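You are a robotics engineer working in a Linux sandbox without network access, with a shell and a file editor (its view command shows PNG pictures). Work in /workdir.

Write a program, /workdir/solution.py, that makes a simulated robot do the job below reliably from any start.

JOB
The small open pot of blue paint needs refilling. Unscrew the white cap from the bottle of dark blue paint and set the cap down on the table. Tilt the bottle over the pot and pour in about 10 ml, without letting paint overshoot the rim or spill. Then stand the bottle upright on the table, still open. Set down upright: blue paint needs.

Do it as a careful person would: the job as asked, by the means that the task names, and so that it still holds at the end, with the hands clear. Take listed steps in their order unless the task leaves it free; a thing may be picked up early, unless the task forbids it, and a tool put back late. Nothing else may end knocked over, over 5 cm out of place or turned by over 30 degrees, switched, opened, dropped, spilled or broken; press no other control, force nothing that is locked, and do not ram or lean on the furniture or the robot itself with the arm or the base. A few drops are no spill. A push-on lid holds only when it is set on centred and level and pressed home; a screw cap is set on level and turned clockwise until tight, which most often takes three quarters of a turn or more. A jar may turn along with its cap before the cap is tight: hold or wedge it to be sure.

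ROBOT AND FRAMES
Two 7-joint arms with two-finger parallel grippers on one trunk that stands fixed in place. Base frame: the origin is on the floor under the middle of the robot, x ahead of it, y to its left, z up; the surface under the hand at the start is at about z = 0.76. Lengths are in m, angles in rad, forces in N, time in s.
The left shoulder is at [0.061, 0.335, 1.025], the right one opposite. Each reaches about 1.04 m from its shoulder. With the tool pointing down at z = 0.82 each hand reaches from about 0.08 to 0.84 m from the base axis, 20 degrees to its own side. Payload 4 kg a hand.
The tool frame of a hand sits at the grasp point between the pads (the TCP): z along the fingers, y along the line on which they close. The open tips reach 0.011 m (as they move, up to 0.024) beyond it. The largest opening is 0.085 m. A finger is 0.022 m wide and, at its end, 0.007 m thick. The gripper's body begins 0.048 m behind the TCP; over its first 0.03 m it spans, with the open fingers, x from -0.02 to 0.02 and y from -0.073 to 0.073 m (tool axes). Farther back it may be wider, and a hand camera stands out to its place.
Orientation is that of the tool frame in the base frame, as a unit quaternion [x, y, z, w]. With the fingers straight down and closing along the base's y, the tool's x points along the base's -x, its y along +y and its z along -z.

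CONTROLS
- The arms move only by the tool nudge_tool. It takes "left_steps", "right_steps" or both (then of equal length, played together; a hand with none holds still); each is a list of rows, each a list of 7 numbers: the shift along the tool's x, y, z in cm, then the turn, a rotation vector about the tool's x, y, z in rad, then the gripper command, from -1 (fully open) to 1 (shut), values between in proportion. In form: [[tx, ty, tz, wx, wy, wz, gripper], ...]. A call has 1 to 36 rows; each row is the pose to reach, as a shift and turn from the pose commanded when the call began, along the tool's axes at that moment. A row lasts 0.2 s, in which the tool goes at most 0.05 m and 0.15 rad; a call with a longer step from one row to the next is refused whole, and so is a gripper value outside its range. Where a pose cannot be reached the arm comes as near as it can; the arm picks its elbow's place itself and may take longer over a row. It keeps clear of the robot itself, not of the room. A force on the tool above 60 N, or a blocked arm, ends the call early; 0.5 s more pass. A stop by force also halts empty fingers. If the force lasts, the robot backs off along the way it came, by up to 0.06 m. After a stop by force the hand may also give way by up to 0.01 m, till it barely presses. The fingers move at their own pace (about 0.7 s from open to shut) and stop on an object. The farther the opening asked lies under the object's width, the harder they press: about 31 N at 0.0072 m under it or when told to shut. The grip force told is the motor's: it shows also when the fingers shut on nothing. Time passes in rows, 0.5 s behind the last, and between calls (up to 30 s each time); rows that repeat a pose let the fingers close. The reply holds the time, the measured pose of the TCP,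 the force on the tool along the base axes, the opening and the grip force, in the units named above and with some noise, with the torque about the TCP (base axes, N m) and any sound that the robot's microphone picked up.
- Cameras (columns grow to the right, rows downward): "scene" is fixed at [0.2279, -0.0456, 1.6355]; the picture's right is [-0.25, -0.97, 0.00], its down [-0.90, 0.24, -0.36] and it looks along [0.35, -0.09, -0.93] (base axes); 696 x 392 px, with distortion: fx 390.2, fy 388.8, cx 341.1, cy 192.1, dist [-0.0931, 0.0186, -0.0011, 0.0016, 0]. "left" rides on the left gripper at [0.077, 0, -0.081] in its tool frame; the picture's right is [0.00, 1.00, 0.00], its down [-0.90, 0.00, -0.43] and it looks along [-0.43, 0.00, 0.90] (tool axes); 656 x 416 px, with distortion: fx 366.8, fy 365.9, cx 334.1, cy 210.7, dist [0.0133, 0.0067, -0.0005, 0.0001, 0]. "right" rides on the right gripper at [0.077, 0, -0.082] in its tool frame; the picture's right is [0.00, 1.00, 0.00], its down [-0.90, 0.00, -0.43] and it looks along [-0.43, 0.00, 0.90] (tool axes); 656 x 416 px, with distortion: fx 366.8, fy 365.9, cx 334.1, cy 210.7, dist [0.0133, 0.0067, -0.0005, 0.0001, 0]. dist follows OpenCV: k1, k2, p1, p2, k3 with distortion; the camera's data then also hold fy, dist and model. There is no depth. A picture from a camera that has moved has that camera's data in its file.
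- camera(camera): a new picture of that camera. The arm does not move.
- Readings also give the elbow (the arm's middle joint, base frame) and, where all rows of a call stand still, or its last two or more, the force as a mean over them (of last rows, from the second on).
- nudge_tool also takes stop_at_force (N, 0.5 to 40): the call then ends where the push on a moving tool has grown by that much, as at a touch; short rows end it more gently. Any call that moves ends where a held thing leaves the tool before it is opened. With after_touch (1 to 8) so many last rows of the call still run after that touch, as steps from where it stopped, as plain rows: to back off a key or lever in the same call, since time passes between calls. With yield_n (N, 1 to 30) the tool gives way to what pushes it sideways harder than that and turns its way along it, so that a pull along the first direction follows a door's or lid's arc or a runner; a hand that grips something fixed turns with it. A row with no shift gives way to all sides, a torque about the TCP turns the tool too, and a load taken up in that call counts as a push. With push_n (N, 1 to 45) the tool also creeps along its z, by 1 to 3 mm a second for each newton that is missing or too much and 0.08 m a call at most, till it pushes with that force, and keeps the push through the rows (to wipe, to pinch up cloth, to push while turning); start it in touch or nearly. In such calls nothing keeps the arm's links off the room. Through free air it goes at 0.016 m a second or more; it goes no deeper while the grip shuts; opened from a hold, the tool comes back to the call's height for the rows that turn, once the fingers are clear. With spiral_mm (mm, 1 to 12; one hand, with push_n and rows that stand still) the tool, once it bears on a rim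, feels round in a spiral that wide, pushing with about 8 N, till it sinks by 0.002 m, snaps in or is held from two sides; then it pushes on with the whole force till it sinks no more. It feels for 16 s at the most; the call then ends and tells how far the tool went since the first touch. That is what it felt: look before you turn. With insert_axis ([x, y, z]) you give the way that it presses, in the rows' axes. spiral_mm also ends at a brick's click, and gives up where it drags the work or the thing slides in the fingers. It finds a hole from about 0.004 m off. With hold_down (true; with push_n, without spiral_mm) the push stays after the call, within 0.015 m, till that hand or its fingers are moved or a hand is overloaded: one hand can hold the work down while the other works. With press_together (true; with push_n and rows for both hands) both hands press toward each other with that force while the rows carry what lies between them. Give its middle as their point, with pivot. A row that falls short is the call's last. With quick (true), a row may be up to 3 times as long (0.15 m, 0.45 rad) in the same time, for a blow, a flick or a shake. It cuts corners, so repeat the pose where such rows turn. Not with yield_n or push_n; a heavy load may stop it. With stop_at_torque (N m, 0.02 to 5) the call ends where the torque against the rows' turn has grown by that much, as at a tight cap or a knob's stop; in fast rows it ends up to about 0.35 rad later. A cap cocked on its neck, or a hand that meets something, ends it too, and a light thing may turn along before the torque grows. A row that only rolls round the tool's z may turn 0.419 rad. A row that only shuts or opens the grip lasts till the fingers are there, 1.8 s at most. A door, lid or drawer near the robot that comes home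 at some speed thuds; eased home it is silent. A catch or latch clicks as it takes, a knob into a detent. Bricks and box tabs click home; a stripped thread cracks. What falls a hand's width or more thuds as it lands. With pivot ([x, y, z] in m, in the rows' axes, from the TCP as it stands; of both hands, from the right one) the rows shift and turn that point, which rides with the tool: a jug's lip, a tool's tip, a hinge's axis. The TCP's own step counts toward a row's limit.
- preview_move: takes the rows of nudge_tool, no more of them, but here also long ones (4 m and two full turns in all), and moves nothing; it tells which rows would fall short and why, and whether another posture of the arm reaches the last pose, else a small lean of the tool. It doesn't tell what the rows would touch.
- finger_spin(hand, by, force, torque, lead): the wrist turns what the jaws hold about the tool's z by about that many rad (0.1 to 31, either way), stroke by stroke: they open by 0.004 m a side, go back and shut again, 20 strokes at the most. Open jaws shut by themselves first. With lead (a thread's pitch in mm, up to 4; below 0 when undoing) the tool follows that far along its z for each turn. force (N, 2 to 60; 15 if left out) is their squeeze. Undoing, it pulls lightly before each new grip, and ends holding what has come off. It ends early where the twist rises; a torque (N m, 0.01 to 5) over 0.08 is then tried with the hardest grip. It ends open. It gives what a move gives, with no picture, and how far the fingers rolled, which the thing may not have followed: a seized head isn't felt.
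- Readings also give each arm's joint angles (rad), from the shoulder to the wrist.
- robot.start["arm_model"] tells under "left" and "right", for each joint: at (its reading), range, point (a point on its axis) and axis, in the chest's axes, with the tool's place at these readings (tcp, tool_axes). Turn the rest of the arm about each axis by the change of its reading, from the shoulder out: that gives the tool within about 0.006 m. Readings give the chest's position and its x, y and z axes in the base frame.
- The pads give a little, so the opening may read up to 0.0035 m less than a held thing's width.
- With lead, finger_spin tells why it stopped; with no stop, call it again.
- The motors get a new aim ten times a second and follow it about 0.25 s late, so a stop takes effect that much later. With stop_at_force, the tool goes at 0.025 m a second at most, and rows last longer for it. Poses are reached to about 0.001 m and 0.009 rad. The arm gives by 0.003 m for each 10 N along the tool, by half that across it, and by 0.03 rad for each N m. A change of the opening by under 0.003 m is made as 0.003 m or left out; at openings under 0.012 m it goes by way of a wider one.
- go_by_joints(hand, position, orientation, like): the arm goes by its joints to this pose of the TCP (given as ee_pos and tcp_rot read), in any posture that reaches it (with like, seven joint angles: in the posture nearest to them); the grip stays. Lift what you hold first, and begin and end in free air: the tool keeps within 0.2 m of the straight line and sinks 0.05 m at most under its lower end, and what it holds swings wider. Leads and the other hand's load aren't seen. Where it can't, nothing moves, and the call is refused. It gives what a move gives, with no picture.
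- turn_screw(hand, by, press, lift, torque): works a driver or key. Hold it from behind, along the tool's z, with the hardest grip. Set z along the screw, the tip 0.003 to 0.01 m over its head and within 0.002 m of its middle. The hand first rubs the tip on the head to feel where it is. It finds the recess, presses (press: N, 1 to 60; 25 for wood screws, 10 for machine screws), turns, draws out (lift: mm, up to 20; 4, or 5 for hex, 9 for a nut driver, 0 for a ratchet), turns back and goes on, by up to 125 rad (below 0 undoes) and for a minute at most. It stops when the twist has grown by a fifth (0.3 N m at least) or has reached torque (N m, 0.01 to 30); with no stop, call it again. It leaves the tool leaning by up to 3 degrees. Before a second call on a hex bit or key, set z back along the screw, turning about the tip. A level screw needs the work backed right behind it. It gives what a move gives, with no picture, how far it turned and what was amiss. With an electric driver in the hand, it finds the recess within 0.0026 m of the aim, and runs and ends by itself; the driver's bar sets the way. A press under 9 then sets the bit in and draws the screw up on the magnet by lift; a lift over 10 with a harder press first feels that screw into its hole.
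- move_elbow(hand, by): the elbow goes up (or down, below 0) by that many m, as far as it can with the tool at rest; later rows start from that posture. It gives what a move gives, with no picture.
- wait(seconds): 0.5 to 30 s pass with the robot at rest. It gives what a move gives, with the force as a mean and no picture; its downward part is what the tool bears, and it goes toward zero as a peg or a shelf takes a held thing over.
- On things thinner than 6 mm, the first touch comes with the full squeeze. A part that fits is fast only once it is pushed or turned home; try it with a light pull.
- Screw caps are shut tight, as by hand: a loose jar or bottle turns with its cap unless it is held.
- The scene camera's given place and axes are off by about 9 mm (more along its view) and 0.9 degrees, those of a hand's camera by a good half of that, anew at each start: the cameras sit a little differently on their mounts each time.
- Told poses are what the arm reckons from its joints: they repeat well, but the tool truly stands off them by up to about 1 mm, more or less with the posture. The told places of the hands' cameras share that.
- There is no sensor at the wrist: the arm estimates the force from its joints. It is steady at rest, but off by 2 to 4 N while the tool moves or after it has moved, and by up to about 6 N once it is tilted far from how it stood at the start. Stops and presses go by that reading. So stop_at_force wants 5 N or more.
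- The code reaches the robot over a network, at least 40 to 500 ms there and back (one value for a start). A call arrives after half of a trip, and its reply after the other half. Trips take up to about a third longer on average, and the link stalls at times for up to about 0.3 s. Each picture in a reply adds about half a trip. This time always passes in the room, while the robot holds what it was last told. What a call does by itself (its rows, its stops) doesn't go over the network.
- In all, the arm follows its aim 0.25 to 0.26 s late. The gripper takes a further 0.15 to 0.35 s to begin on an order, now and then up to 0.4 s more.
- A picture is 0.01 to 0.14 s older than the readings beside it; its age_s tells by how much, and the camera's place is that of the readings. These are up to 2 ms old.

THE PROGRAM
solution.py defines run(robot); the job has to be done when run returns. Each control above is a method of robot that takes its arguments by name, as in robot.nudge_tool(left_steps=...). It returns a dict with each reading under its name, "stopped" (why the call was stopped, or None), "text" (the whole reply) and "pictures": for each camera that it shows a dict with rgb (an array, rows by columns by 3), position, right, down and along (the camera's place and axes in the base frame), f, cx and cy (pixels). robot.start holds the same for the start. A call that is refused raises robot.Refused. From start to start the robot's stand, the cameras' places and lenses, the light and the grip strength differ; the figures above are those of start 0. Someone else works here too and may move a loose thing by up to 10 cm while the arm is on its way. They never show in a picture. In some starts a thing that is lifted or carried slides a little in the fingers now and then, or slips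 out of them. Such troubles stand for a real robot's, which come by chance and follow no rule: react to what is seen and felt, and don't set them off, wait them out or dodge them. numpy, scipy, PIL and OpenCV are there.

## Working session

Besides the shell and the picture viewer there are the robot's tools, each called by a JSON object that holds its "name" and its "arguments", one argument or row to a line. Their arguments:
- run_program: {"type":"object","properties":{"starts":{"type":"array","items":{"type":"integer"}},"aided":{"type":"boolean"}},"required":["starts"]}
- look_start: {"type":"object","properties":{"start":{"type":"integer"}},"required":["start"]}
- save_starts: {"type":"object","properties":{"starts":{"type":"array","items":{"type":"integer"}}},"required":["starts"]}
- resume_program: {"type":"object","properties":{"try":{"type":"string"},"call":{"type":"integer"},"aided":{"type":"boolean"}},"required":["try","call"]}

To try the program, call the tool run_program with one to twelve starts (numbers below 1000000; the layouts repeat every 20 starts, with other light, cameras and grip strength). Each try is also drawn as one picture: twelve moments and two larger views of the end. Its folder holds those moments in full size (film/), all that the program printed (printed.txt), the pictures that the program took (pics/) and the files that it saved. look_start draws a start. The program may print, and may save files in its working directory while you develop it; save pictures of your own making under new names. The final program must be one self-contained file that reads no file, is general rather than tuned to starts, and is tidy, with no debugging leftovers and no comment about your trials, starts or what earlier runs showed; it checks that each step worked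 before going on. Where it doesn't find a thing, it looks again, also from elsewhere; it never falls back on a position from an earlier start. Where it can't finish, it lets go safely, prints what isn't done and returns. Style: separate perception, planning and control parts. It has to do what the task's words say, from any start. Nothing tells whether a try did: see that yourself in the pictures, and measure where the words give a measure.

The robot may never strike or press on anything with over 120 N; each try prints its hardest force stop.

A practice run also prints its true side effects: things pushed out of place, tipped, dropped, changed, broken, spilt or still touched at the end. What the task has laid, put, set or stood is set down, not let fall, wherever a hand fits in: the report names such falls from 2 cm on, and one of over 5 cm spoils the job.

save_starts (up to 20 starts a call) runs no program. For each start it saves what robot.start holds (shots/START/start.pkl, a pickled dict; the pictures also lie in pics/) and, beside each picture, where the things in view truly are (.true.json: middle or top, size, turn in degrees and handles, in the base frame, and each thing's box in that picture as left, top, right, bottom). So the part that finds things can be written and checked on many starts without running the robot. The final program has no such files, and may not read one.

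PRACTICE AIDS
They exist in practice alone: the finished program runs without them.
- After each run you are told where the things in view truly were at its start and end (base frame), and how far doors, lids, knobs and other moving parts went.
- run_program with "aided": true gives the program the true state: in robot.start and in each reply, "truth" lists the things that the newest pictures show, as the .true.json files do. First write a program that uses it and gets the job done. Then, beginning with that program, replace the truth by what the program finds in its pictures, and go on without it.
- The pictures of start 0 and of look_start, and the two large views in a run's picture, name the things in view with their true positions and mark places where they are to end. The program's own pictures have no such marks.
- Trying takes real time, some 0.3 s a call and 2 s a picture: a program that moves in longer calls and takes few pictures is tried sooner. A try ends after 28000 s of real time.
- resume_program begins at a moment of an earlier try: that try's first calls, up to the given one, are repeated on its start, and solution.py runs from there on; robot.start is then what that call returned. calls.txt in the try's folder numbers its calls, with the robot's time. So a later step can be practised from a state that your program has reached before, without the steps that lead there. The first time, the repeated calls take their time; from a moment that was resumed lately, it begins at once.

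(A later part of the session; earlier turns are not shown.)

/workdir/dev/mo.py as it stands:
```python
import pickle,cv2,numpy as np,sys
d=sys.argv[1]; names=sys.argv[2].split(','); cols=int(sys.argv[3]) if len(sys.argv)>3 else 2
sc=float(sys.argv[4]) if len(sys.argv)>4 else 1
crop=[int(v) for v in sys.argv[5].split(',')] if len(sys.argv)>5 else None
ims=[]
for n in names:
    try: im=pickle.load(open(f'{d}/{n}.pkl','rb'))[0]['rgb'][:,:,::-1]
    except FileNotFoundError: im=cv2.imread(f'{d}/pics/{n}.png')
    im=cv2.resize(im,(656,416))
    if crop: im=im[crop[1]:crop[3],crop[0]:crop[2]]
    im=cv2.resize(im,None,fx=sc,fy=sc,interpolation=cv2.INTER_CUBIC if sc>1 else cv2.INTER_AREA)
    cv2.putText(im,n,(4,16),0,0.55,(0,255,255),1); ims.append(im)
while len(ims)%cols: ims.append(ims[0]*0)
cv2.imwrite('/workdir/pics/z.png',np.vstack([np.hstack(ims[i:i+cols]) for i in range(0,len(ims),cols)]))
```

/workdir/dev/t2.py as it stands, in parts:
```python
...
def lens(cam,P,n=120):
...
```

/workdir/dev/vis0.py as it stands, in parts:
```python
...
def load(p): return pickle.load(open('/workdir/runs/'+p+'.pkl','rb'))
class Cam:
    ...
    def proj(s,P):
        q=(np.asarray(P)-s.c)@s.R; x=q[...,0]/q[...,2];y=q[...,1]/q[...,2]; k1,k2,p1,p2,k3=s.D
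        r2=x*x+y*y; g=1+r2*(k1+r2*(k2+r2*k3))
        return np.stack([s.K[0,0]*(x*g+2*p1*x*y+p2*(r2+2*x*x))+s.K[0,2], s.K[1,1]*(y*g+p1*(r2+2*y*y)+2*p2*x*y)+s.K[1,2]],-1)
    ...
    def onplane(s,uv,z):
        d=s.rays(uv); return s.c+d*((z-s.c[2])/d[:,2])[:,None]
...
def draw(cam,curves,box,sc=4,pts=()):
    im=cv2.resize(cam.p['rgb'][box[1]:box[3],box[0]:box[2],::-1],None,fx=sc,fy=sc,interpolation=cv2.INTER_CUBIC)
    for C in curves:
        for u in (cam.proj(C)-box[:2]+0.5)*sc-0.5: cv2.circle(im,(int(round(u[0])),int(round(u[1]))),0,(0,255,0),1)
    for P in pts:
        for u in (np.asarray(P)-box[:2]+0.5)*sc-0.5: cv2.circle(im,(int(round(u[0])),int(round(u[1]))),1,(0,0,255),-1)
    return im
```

{"name": "resume_program", "arguments": {
  "try": "005_start0",
  "call": 71,
  "aided": true
}}

```text
start 0: the program ran to its end; ended at 232 s after 45 calls; force stops 0; side effects: paint blue tipped; paint blue is still touched; picture: runs/006_start0/film.png
truly, at the start (base frame, m): blue paint bottle middle [0.49, 0.0, 0.81], turned -90.0 degrees; blue paint pot middle [0.49, -0.15, 0.774], turned -90.0 degrees; craft table top [0.72, -0.15, 0.76], turned -90.0 degrees; paint bottle cap middle [0.49, 0.0, 0.856], turned -90.0 degrees; small mixing cup middle [0.645, 0.195, 0.78], turned -90.0 degrees; bare oval cement stone middle [0.65, 0.31, 0.769], turned -102.0 degrees; pink pot lid middle [0.75, 0.185, 0.784], turned -90.0 degrees; left table drawer middle [0.519, 0.23, 0.659], slid to 0.0 (shut 0.0, open 0.32); paint bottle cap middle [0.815, 0.075, 0.856], turned -78.0 degrees; pink paint pot middle [0.75, 0.185, 0.773], turned -90.0 degrees; wooden stirring stick middle [0.703, 0.27, 0.761], turned -94.0 degrees; teal pot lid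 middle [0.765, 0.26, 0.784], turned -90.0 degrees; white paint bottle middle [0.815, 0.075, 0.81], turned -78.0 degrees; teal paint pot middle [0.765, 0.26, 0.773], turned -90.0 degrees
truly, at the end (base frame, m): blue paint bottle middle [0.525, -0.107, 0.803], turned -63.0 degrees; blue paint pot middle [0.49, -0.15, 0.774], turned -90.0 degrees; craft table top [0.72, -0.15, 0.76], turned -90.0 degrees; paint bottle cap middle [0.41, -0.085, 0.767], turned -125.0 degrees; slate blue oval stone middle [0.728, -0.17, 0.77], turned -87.0 degrees; paper towel middle [0.738, -0.138, 0.76], its own corners [[0.607, 0.01, 0.76], [0.589, -0.269, 0.76], [0.869, -0.287, 0.76], [0.887, -0.007, 0.76]], 100% lying open; paint palette middle [0.768, -0.078, 0.767], turned -96.0 degrees; turntable plate middle [0.68, -0.42, 0.788], turned to -0.0 degrees (shut 0.0, open 360.0); painting turntable middle [0.68, -0.42, 0.77], turned -90.0 degrees; cotton swab middle [0.741, -0.335, 0.762], turned -100.0 degrees; cotton swab middle [0.763, -0.335, 0.762], turned -93.0 degrees; pink and white dotting tool middle [0.803, -0.206, 0.766], turned 4.0 degrees; cotton swab middle [0.785, -0.335, 0.762], turned -86.0 degrees; small mixing cup middle [0.645, 0.195, 0.78], turned -90.0 degrees; right table drawer middle [0.519, -0.53, 0.659], slid to 0.0 (shut 0.0, open 0.32); white paint bottle middle [0.815, 0.075, 0.81], turned -78.0 degrees
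truly, parts that move: left table drawer slides from 0 (shut) to 320 (open) mm: 0 at the start, 0 to 0 on the way, 0 at the end; turntable plate turns from 0 (shut) to 360 (open) degrees: -0 at the start, -0 to -0 on the way, -0 at the end; right table drawer slides from 0 (shut) to 320 (open) mm: 0 at the start, 0 to 0 on the way, 0 at the end
 play left 1 t=141.0 [ 0.5315 -0.0986  0.8167] err 0.0011 0.002 F [-0.7, -0.6, -0.2] w 0.0338 31.1 q [ 0.44  0.9  -0.66  1.84 -1.17 -0.72  2.85] None []
shot 0 89  141.0
shot 1 89  146.7
shot 2 89  156.4
 play left 1 t=158.2 [ 0.5314 -0.0997  0.8212] err 0.0009 0.006 F [-1.0, -0.3, -0.7] w 0.0338 31.0 q [ 0.48  0.9  -0.65  1.83 -1.21 -0.75  2.89] None []
shot 3 92  158.2
shot 4 92  158.2
shot 5 92  161.4
shot 6 92  165.0
shot 7 92  170.7
shot 8 92  180.3
 play left 1 t=182.3 [ 0.5313 -0.0992  0.8254] err 0.0012 0.005 F [0.0, 0.0, -0.5] w 0.0338 30.7 q [ 0.53  0.89 -0.62  1.82 -1.24 -0.82  2.92] None []
shot 9 96  182.3
shot 10 96  182.3
shot 11 96  182.3
shot 12 96  186.2
shot 13 96  189.7
shot 14 96  195.3
shot 15 96  205.1
 play left 1 t=206.9 [ 0.5302 -0.1006  0.8285] err 0.0007 0.009 F [0.0, -0.2, 0.4] w 0.0338 29.9 q [ 0.58  0.9  -0.6   1.8  -1.28 -0.87  2.96] None []
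shot 16 100  206.9
shot 17 100  206.9
shot 18 100  206.9
shot 19 100  210.8
shot 20 100  214.3
shot 21 100  220.0
 play left 5 t=222.7 [ 0.5307 -0.0998  0.7995] err 0.0010 0.007 F [0.6, -1.7, 1.0] w 0.0338 30.6 q [ 0.19  0.99 -0.8   1.87 -0.95 -0.49  2.65] None []
shot 22 70  222.7
shot 23 70  225.4
shot 24 70  231.1
```

```bash
cd /workdir/dev; cat > t3.py <<'E'
exec(open('t2.py').read().split("c=np.array([0.49")[0])
import sys,glob
c=np.array([0.49,-0.15]); off=np.array([-2.1259,0.0043,1.0066,-1.729,4.7856,4.2662])/1000
T=[float(l.split()[1]) for l in open('/workdir/runs/006_start0/calls.txt') if 'camera' in l][-25:]
for i in range(25):
    p,_=load('006_start0/s%02d'%i); cam=Cam(p,off); uv,ref=lens(cam,np.r_[c+[0,0.003],0.776])
    uv=uv[70:110]
    q=least_squares(lambda y:(np.linalg.norm(cam.onplane(uv,y[0])[:,:2]-c,axis=1)-(0.0213+0.09*(y[0]-0.775)))*1000,[0.775],loss='cauchy',f_scale=0.2,x_scale=0.001); print(i,T[i],q.x*1000,np.median(abs(q.fun)).round(2),ref)
E
python3 t3.py; cd ..; python3 dev/mo.py runs/006_start0 s00,s02,s03,s04,s06,s08,s09,s10,s12,s15,s16,s17,s19,s21,s24 5 1.6 260,10,420,190
```

```text
0 141.5 [774.6557] 0.07 [54. 71. 86.]
1 147.3 [774.6982] 0.07 [49. 65. 79.]
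2 156.9 [774.7251] 0.08 [50. 67. 82.]
3 158.7 [774.6935] 0.06 [53. 70. 84.]
4 159.3 [774.6887] 0.07 [48. 64. 77.]
5 161.9 [774.7651] 0.04 [47. 63. 76.]
6 165.5 [774.713] 0.07 [47. 63. 77.]
7 171.1 [774.6771] 0.07 [45. 61. 74.]
8 180.8 [774.788] 0.06 [46. 62. 75.]
9 182.7 [774.6128] 0.1 [44. 60. 72.]
10 183.4 [775.6251] 0.06 [49. 66. 81.]
11 184.0 [822.8765] 0.98 [47. 63. 76.]
12 186.6 [824.675] 1.34 [50. 67. 81.]
13 190.2 [825.7996] 1.44 [46. 63. 76.]
14 195.9 [826.5986] 1.64 [46. 62. 75.]
15 205.5 [826.5904] 1.67 [48. 64. 77.]
16 207.3 [826.6295] 1.68 [44. 59. 71.]
17 208.0 [826.5119] 1.55 [48. 64. 78.]
18 208.7 [826.4259] 1.43 [46. 62. 75.]
19 211.2 [826.4953] 1.56 [48. 64. 78.]
20 214.8 [826.6412] 1.71 [41. 56. 68.]
21 220.4 [826.5011] 1.53 [43. 58. 70.]
22 223.2 [826.1247] 1.42 [45. 61. 74.]
23 225.9 [826.8253] 1.74 [51. 68. 83.]
24 231.5 [826.8169] 1.69 [57. 75. 91.]
```

View /workdir/pics/z.png

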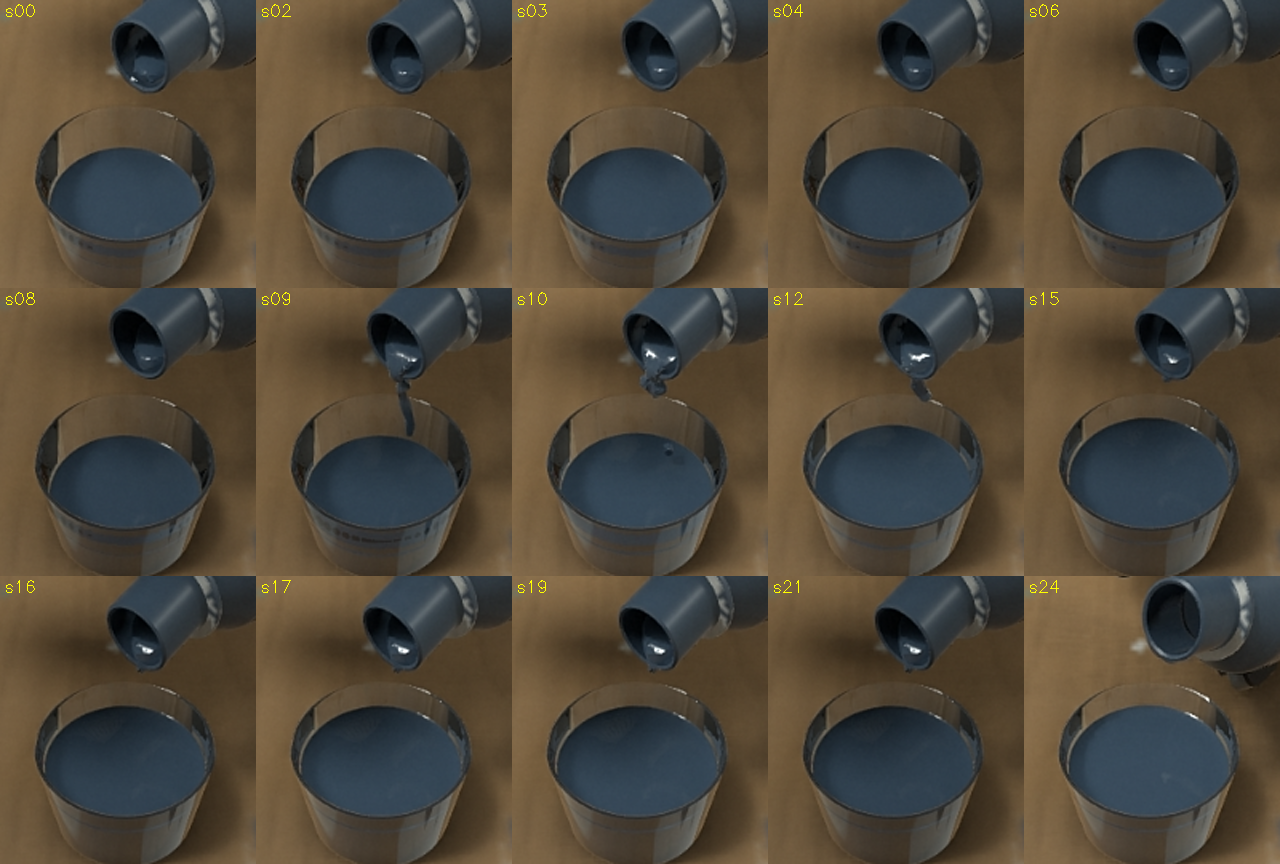

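```bash
cd /workdir/dev; cat > t3.py <<'E'
exec(open('t2.py').read().split("c=np.array([0.49")[0])
import sys,glob,os
run=sys.argv[1]
c=np.array([0.49,-0.15]); off=np.array([-2.1259,0.0043,1.0066,-1.729,4.7856,4.2662])/1000
N=len(glob.glob(f'/workdir/runs/{run}/s*.pkl'))
T=[float(l.split()[1]) for l in open(f'/workdir/runs/{run}/calls.txt') if 'camera' in l][-N:]
tl=[l.split()[2] for l in open(f'/workdir/runs/{run}/printed.txt') if l.startswith('shot')]
for i in range(N):
    p,_=load(run+'/s%02d'%i); cam=Cam(p,off); uv,ref=lens(cam,np.r_[c+[0,0.003],0.776])
    uv=uv[70:110]; Z=np.arange(0.77,0.79,0.00002)
    e=[np.sum(np.log1p(((np.linalg.norm(cam.onplane(uv,z)[:,:2]-c,axis=1)-(0.0213+0.09*(z-0.775)))/0.0002)**2)) for z in Z]
    z=Z[np.argmin(e)]; print(i,tl[i],T[i],'%.2f'%(z*1000),'%.1f ml'%((z-0.7747)*1e6*np.pi*(0.0213+0.045*(z-0.775))**2))
E
python3 t3.py 006_start0
```

```text
0 89 141.5 774.66 -0.1 ml
1 89 147.3 774.70 0.0 ml
2 89 156.9 774.72 0.0 ml
3 92 158.7 774.70 0.0 ml
4 92 159.3 774.68 -0.0 ml
5 92 161.9 774.76 0.1 ml
6 92 165.5 774.72 0.0 ml
7 92 171.1 774.68 -0.0 ml
8 92 180.8 774.78 0.1 ml
9 96 182.7 774.62 -0.1 ml
10 96 183.4 775.62 1.3 ml
11 96 184.0 776.38 2.4 ml
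12 96 186.6 778.60 5.6 ml
13 96 190.2 780.26 8.1 ml
14 96 195.9 781.20 9.5 ml
15 96 205.5 781.18 9.5 ml
16 100 207.3 781.18 9.5 ml
17 100 208.0 781.16 9.4 ml
18 100 208.7 781.22 9.5 ml
19 100 211.2 781.16 9.4 ml
20 100 214.8 781.20 9.5 ml
21 100 220.4 781.18 9.5 ml
22 70 223.2 780.72 8.8 ml
23 70 225.9 781.44 9.9 ml
24 70 231.5 781.46 9.9 ml
```

```bash
cd /workdir/dev; cat > t4.py <<'E'
from vis0 import *
# resample pictures onto the plane through the bottle axis facing the camera: 8 px per mm
def flat(n,b):
    p,_=load(n); cam=Cam(p); v=cam.c-b; v[2]=0; v/=np.linalg.norm(v); s=np.array([-v[1],v[0],0])
    X,Z=np.meshgrid(np.arange(-22,22,1/7),np.arange(112,-12,-1/7))
    uv=cam.proj(b+X[...,None]*s/1000+Z[...,None]*[0,0,0.001]).astype(np.float32)
    im=cv2.remap(p['rgb'][:,:,::-1],uv[...,0],uv[...,1],cv2.INTER_CUBIC); im=np.clip(im*1.4,0,255).astype(np.uint8)
    for z in range(0,111,5):
        y=int((112-z)*7); cv2.line(im,(0,y),(20 if z%10 else 35,y),(0,255,0),1)
        if z%10==0: cv2.putText(im,str(z),(0,y-2),0,0.4,(0,255,255),1)
    for x in (-17,-11.5,-8.5,0,8.5,11.5,17): im[::6,int((x+22)*7)]=(0,0,255)
    print(n,cam.c-b); return im
ims=[flat('002_start0/c',np.array([0.49,0,0.76])),flat('002_start0/e',np.array([0.4897,0,0.76])),flat('004_start0/a',np.array([0.489,-0.001,0.762])),flat('002_start0/a',np.array([0.49,0,0.76]))]
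cv2.imwrite('/workdir/pics/z.png',np.hstack(ims))
E
python3 t4.py
cat > t5.py <<'E'
from vis0 import *
import json
for i in range(20):
    s=pickle.load(open(f'/workdir/shots/{i}/start.pkl','rb')); T=json.load(open(f'/workdir/shots/{i}/pics/000_scene.true.json'))['things']
    pot=np.array([t for t in T if t['name']=='blue paint pot'][0]['centre'])
    out=[]
    for c in ('scene','left','right'):
        cam=Cam(s['pictures'][c]); o=''
        for P in (pot,pot+[-0.06,0.06,-0.014],pot+[0.13,-0.1,-0.014],[pot[0]-0.2,-0.05,0.76]):
            u=cam.proj(P).astype(int)
            if 3<u[0]<cam.rgb.shape[1]-3 and 3<u[1]<cam.rgb.shape[0]-3:
                v=np.median(cam.rgb[u[1]-2:u[1]+3,u[0]-2:u[0]+3].reshape(-1,3),0); o+='%3d %5.2f %5.2f,'%(v[1],np.log(v[2]/v[0]),np.log(v[1]/v[0]))
            else: o+=' '*15+','
        out.append(o)
    if i<12: print('%2d'%i,'|'.join(out))
E
python3 t5.py
```

```text
002_start0/c [-0.0005  0.145   0.1433]
002_start0/e [-0.001   0.0671  0.1292]
004_start0/a [0.0001 0.0671 0.1297]
002_start0/a [-0.001   0.1456  0.2235]
 0  72  0.32  0.18,110 -0.63 -0.23,140 -0.07  0.00, 76 -0.37 -0.14,| 81  0.36  0.20,124 -0.57 -0.22,150 -0.04  0.01,               ,| 73  0.39  0.23,108 -0.59 -0.21,138 -0.03  0.02,               ,
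 1  73  0.29  0.15,122 -0.53 -0.24,129 -0.12 -0.05, 67 -0.39 -0.15,| 89  0.29  0.14,131 -0.60 -0.25,               ,               ,| 78  0.24  0.12,112 -0.64 -0.27,126 -0.10 -0.04,122 -0.24 -0.09,
 2  89  0.34  0.17,133 -0.54 -0.23,179 -0.06 -0.02,104 -0.11 -0.05,| 87  0.37  0.19,120 -0.55 -0.23,154 -0.04 -0.01, 82 -0.30 -0.13,|100  0.34  0.17,133 -0.61 -0.25,187 -0.06 -0.02,               ,
 3  78  0.40  0.21,136 -0.45 -0.21,148 -0.05 -0.01, 21 -0.33 -0.17,| 92  0.32  0.17,132 -0.60 -0.26,               ,               ,| 85  0.38  0.21,126 -0.56 -0.21,163 -0.02  0.01,               ,
 4  80  0.42  0.19,123 -0.47 -0.21,156 -0.03 -0.01, 35 -0.03 -0.03,| 82  0.39  0.20,110 -0.51 -0.22,138 -0.01 -0.01, 84 -0.18 -0.08,| 93  0.43  0.23,126 -0.52 -0.21,165 -0.02 -0.01, 84 -0.20 -0.07,
 5  73  0.41  0.21,118 -0.45 -0.21,151 -0.02 -0.01, 20 -0.18 -0.18,| 75  0.39  0.21,107 -0.56 -0.22,149  0.00  0.01, 79 -0.29 -0.11,| 73  0.40  0.21,103 -0.60 -0.24,149 -0.03 -0.01,               ,
 6  79  0.35  0.20,118 -0.58 -0.23,167 -0.07 -0.01, 18 -0.34 -0.15,| 81  0.41  0.20,115 -0.53 -0.22,171 -0.01  0.01,               ,| 75  0.37  0.19,106 -0.62 -0.26,168 -0.04 -0.01,               ,
 7  94 -0.59 -0.27,117 -0.56 -0.26, 87 -0.54 -0.26, 67 -0.42 -0.16,| 73  0.22  0.13,125 -0.56 -0.22,               ,               ,| 91  0.29  0.15,129 -0.61 -0.24,141 -0.07 -0.02,124 -0.26 -0.11,
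 8  70 -0.04 -0.06,104 -0.54 -0.22,126 -0.04  0.00, 49 -0.38 -0.15,| 37  0.03  0.00, 97 -0.58 -0.23,               ,               ,| 74  0.38  0.23,105 -0.58 -0.20,119 -0.03  0.02, 71 -0.30 -0.09,
 9  62 -0.38 -0.16,112 -0.39 -0.16,162  0.05  0.06, 13  0.00  0.08,| 78  0.40  0.21,112 -0.51 -0.20,172  0.00  0.03,               ,| 80  0.42  0.24,117 -0.55 -0.19,179 -0.02  0.02,               ,
10  71  0.52  0.27,114 -0.36 -0.15,130  0.06  0.05, 24  0.04  0.04,| 77  0.42  0.22,108 -0.49 -0.19,129  0.02  0.03, 91 -0.18 -0.07,| 71  0.42  0.22,100 -0.49 -0.21,121  0.00  0.02,109 -0.10 -0.03,
11  71  0.25  0.14,105 -0.67 -0.30,127 -0.16 -0.08, 28 -0.25 -0.13,| 91  0.38  0.19,135 -0.53 -0.22,               ,               ,| 90  0.34  0.18,124 -0.60 -0.24,157 -0.06 -0.02, 82 -0.33 -0.12,
```

View /workdir/pics/z.png

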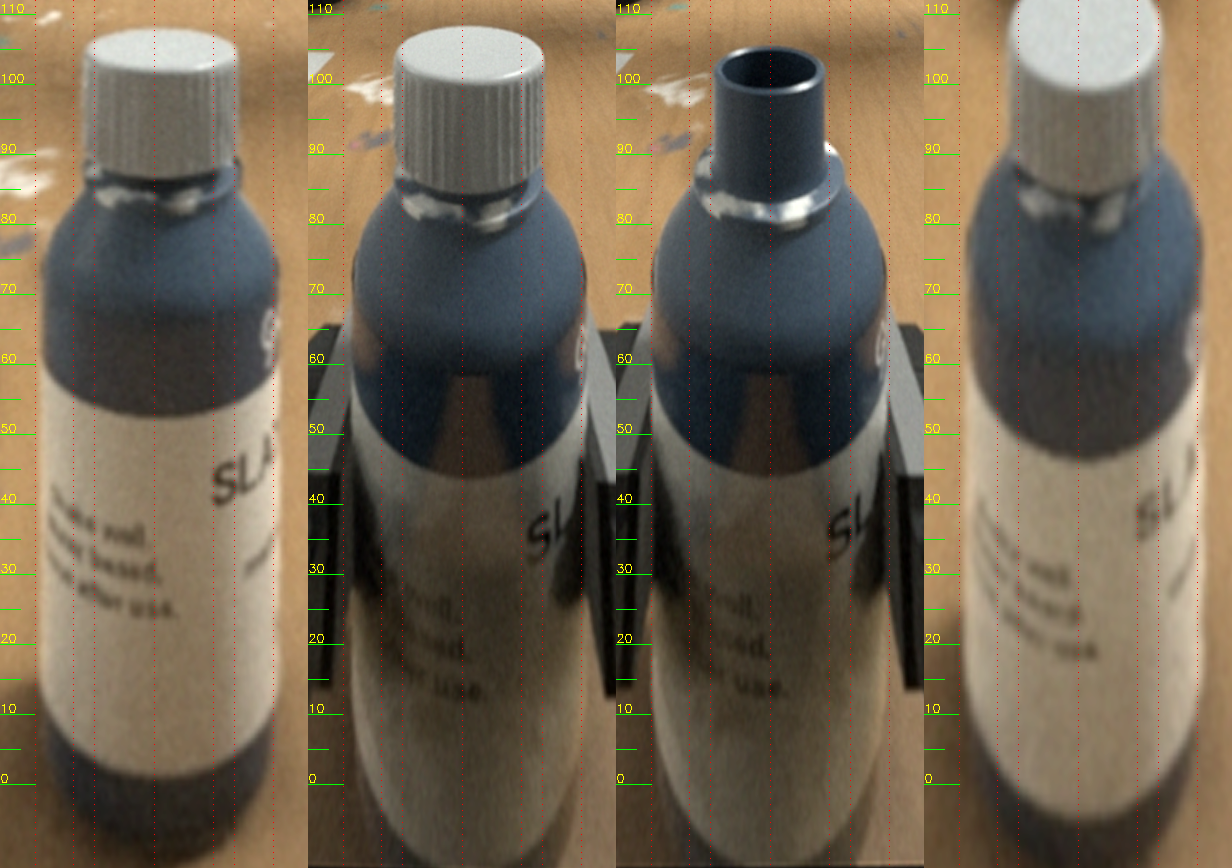

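```bash
cd /workdir/dev; cat > t6.py <<'E'
from vis0 import *
off=np.array([-2.1259,0.0043,1.0066,-1.729,4.7856,4.2662])/1000
p,rd=load('005_start0/r00'); cam=Cam(p,off)
P=np.array(rd['right_ee_pos']);Rm=Ro.from_quat(rd['right_tcp_rot']).as_matrix()
cur=[]
def seg(a,b): return P+np.linspace(a,b,25)@Rm.T
for s in (1,-1):
    y=s*0.0425;y2=s*0.0495; z1=0.011;z0=-0.0265;x=0.011
    cur+=[seg([x,y,z1],[x,y2,z1]),seg([x,y,z1],[-x,y,z1]),seg([-x,y,z1],[-x,y,z0]),seg([x,y,z1],[x,y,z0]),seg([x,y2,z1],[x,y2,z0]),seg([x,y,z0],[-x,y,z0]),seg([x,y,z0],[x,y2,z0])]
cam.p['rgb']=np.clip(cam.p['rgb']*1.6,0,255).astype(np.uint8)
cv2.imwrite('/workdir/pics/z.png',np.hstack([draw(cam,cur,np.array([80,270,220,416]),4),draw(cam,cur,np.array([455,270,595,416]),4)]))
E
python3 t6.py
```

```text
(no output)
```

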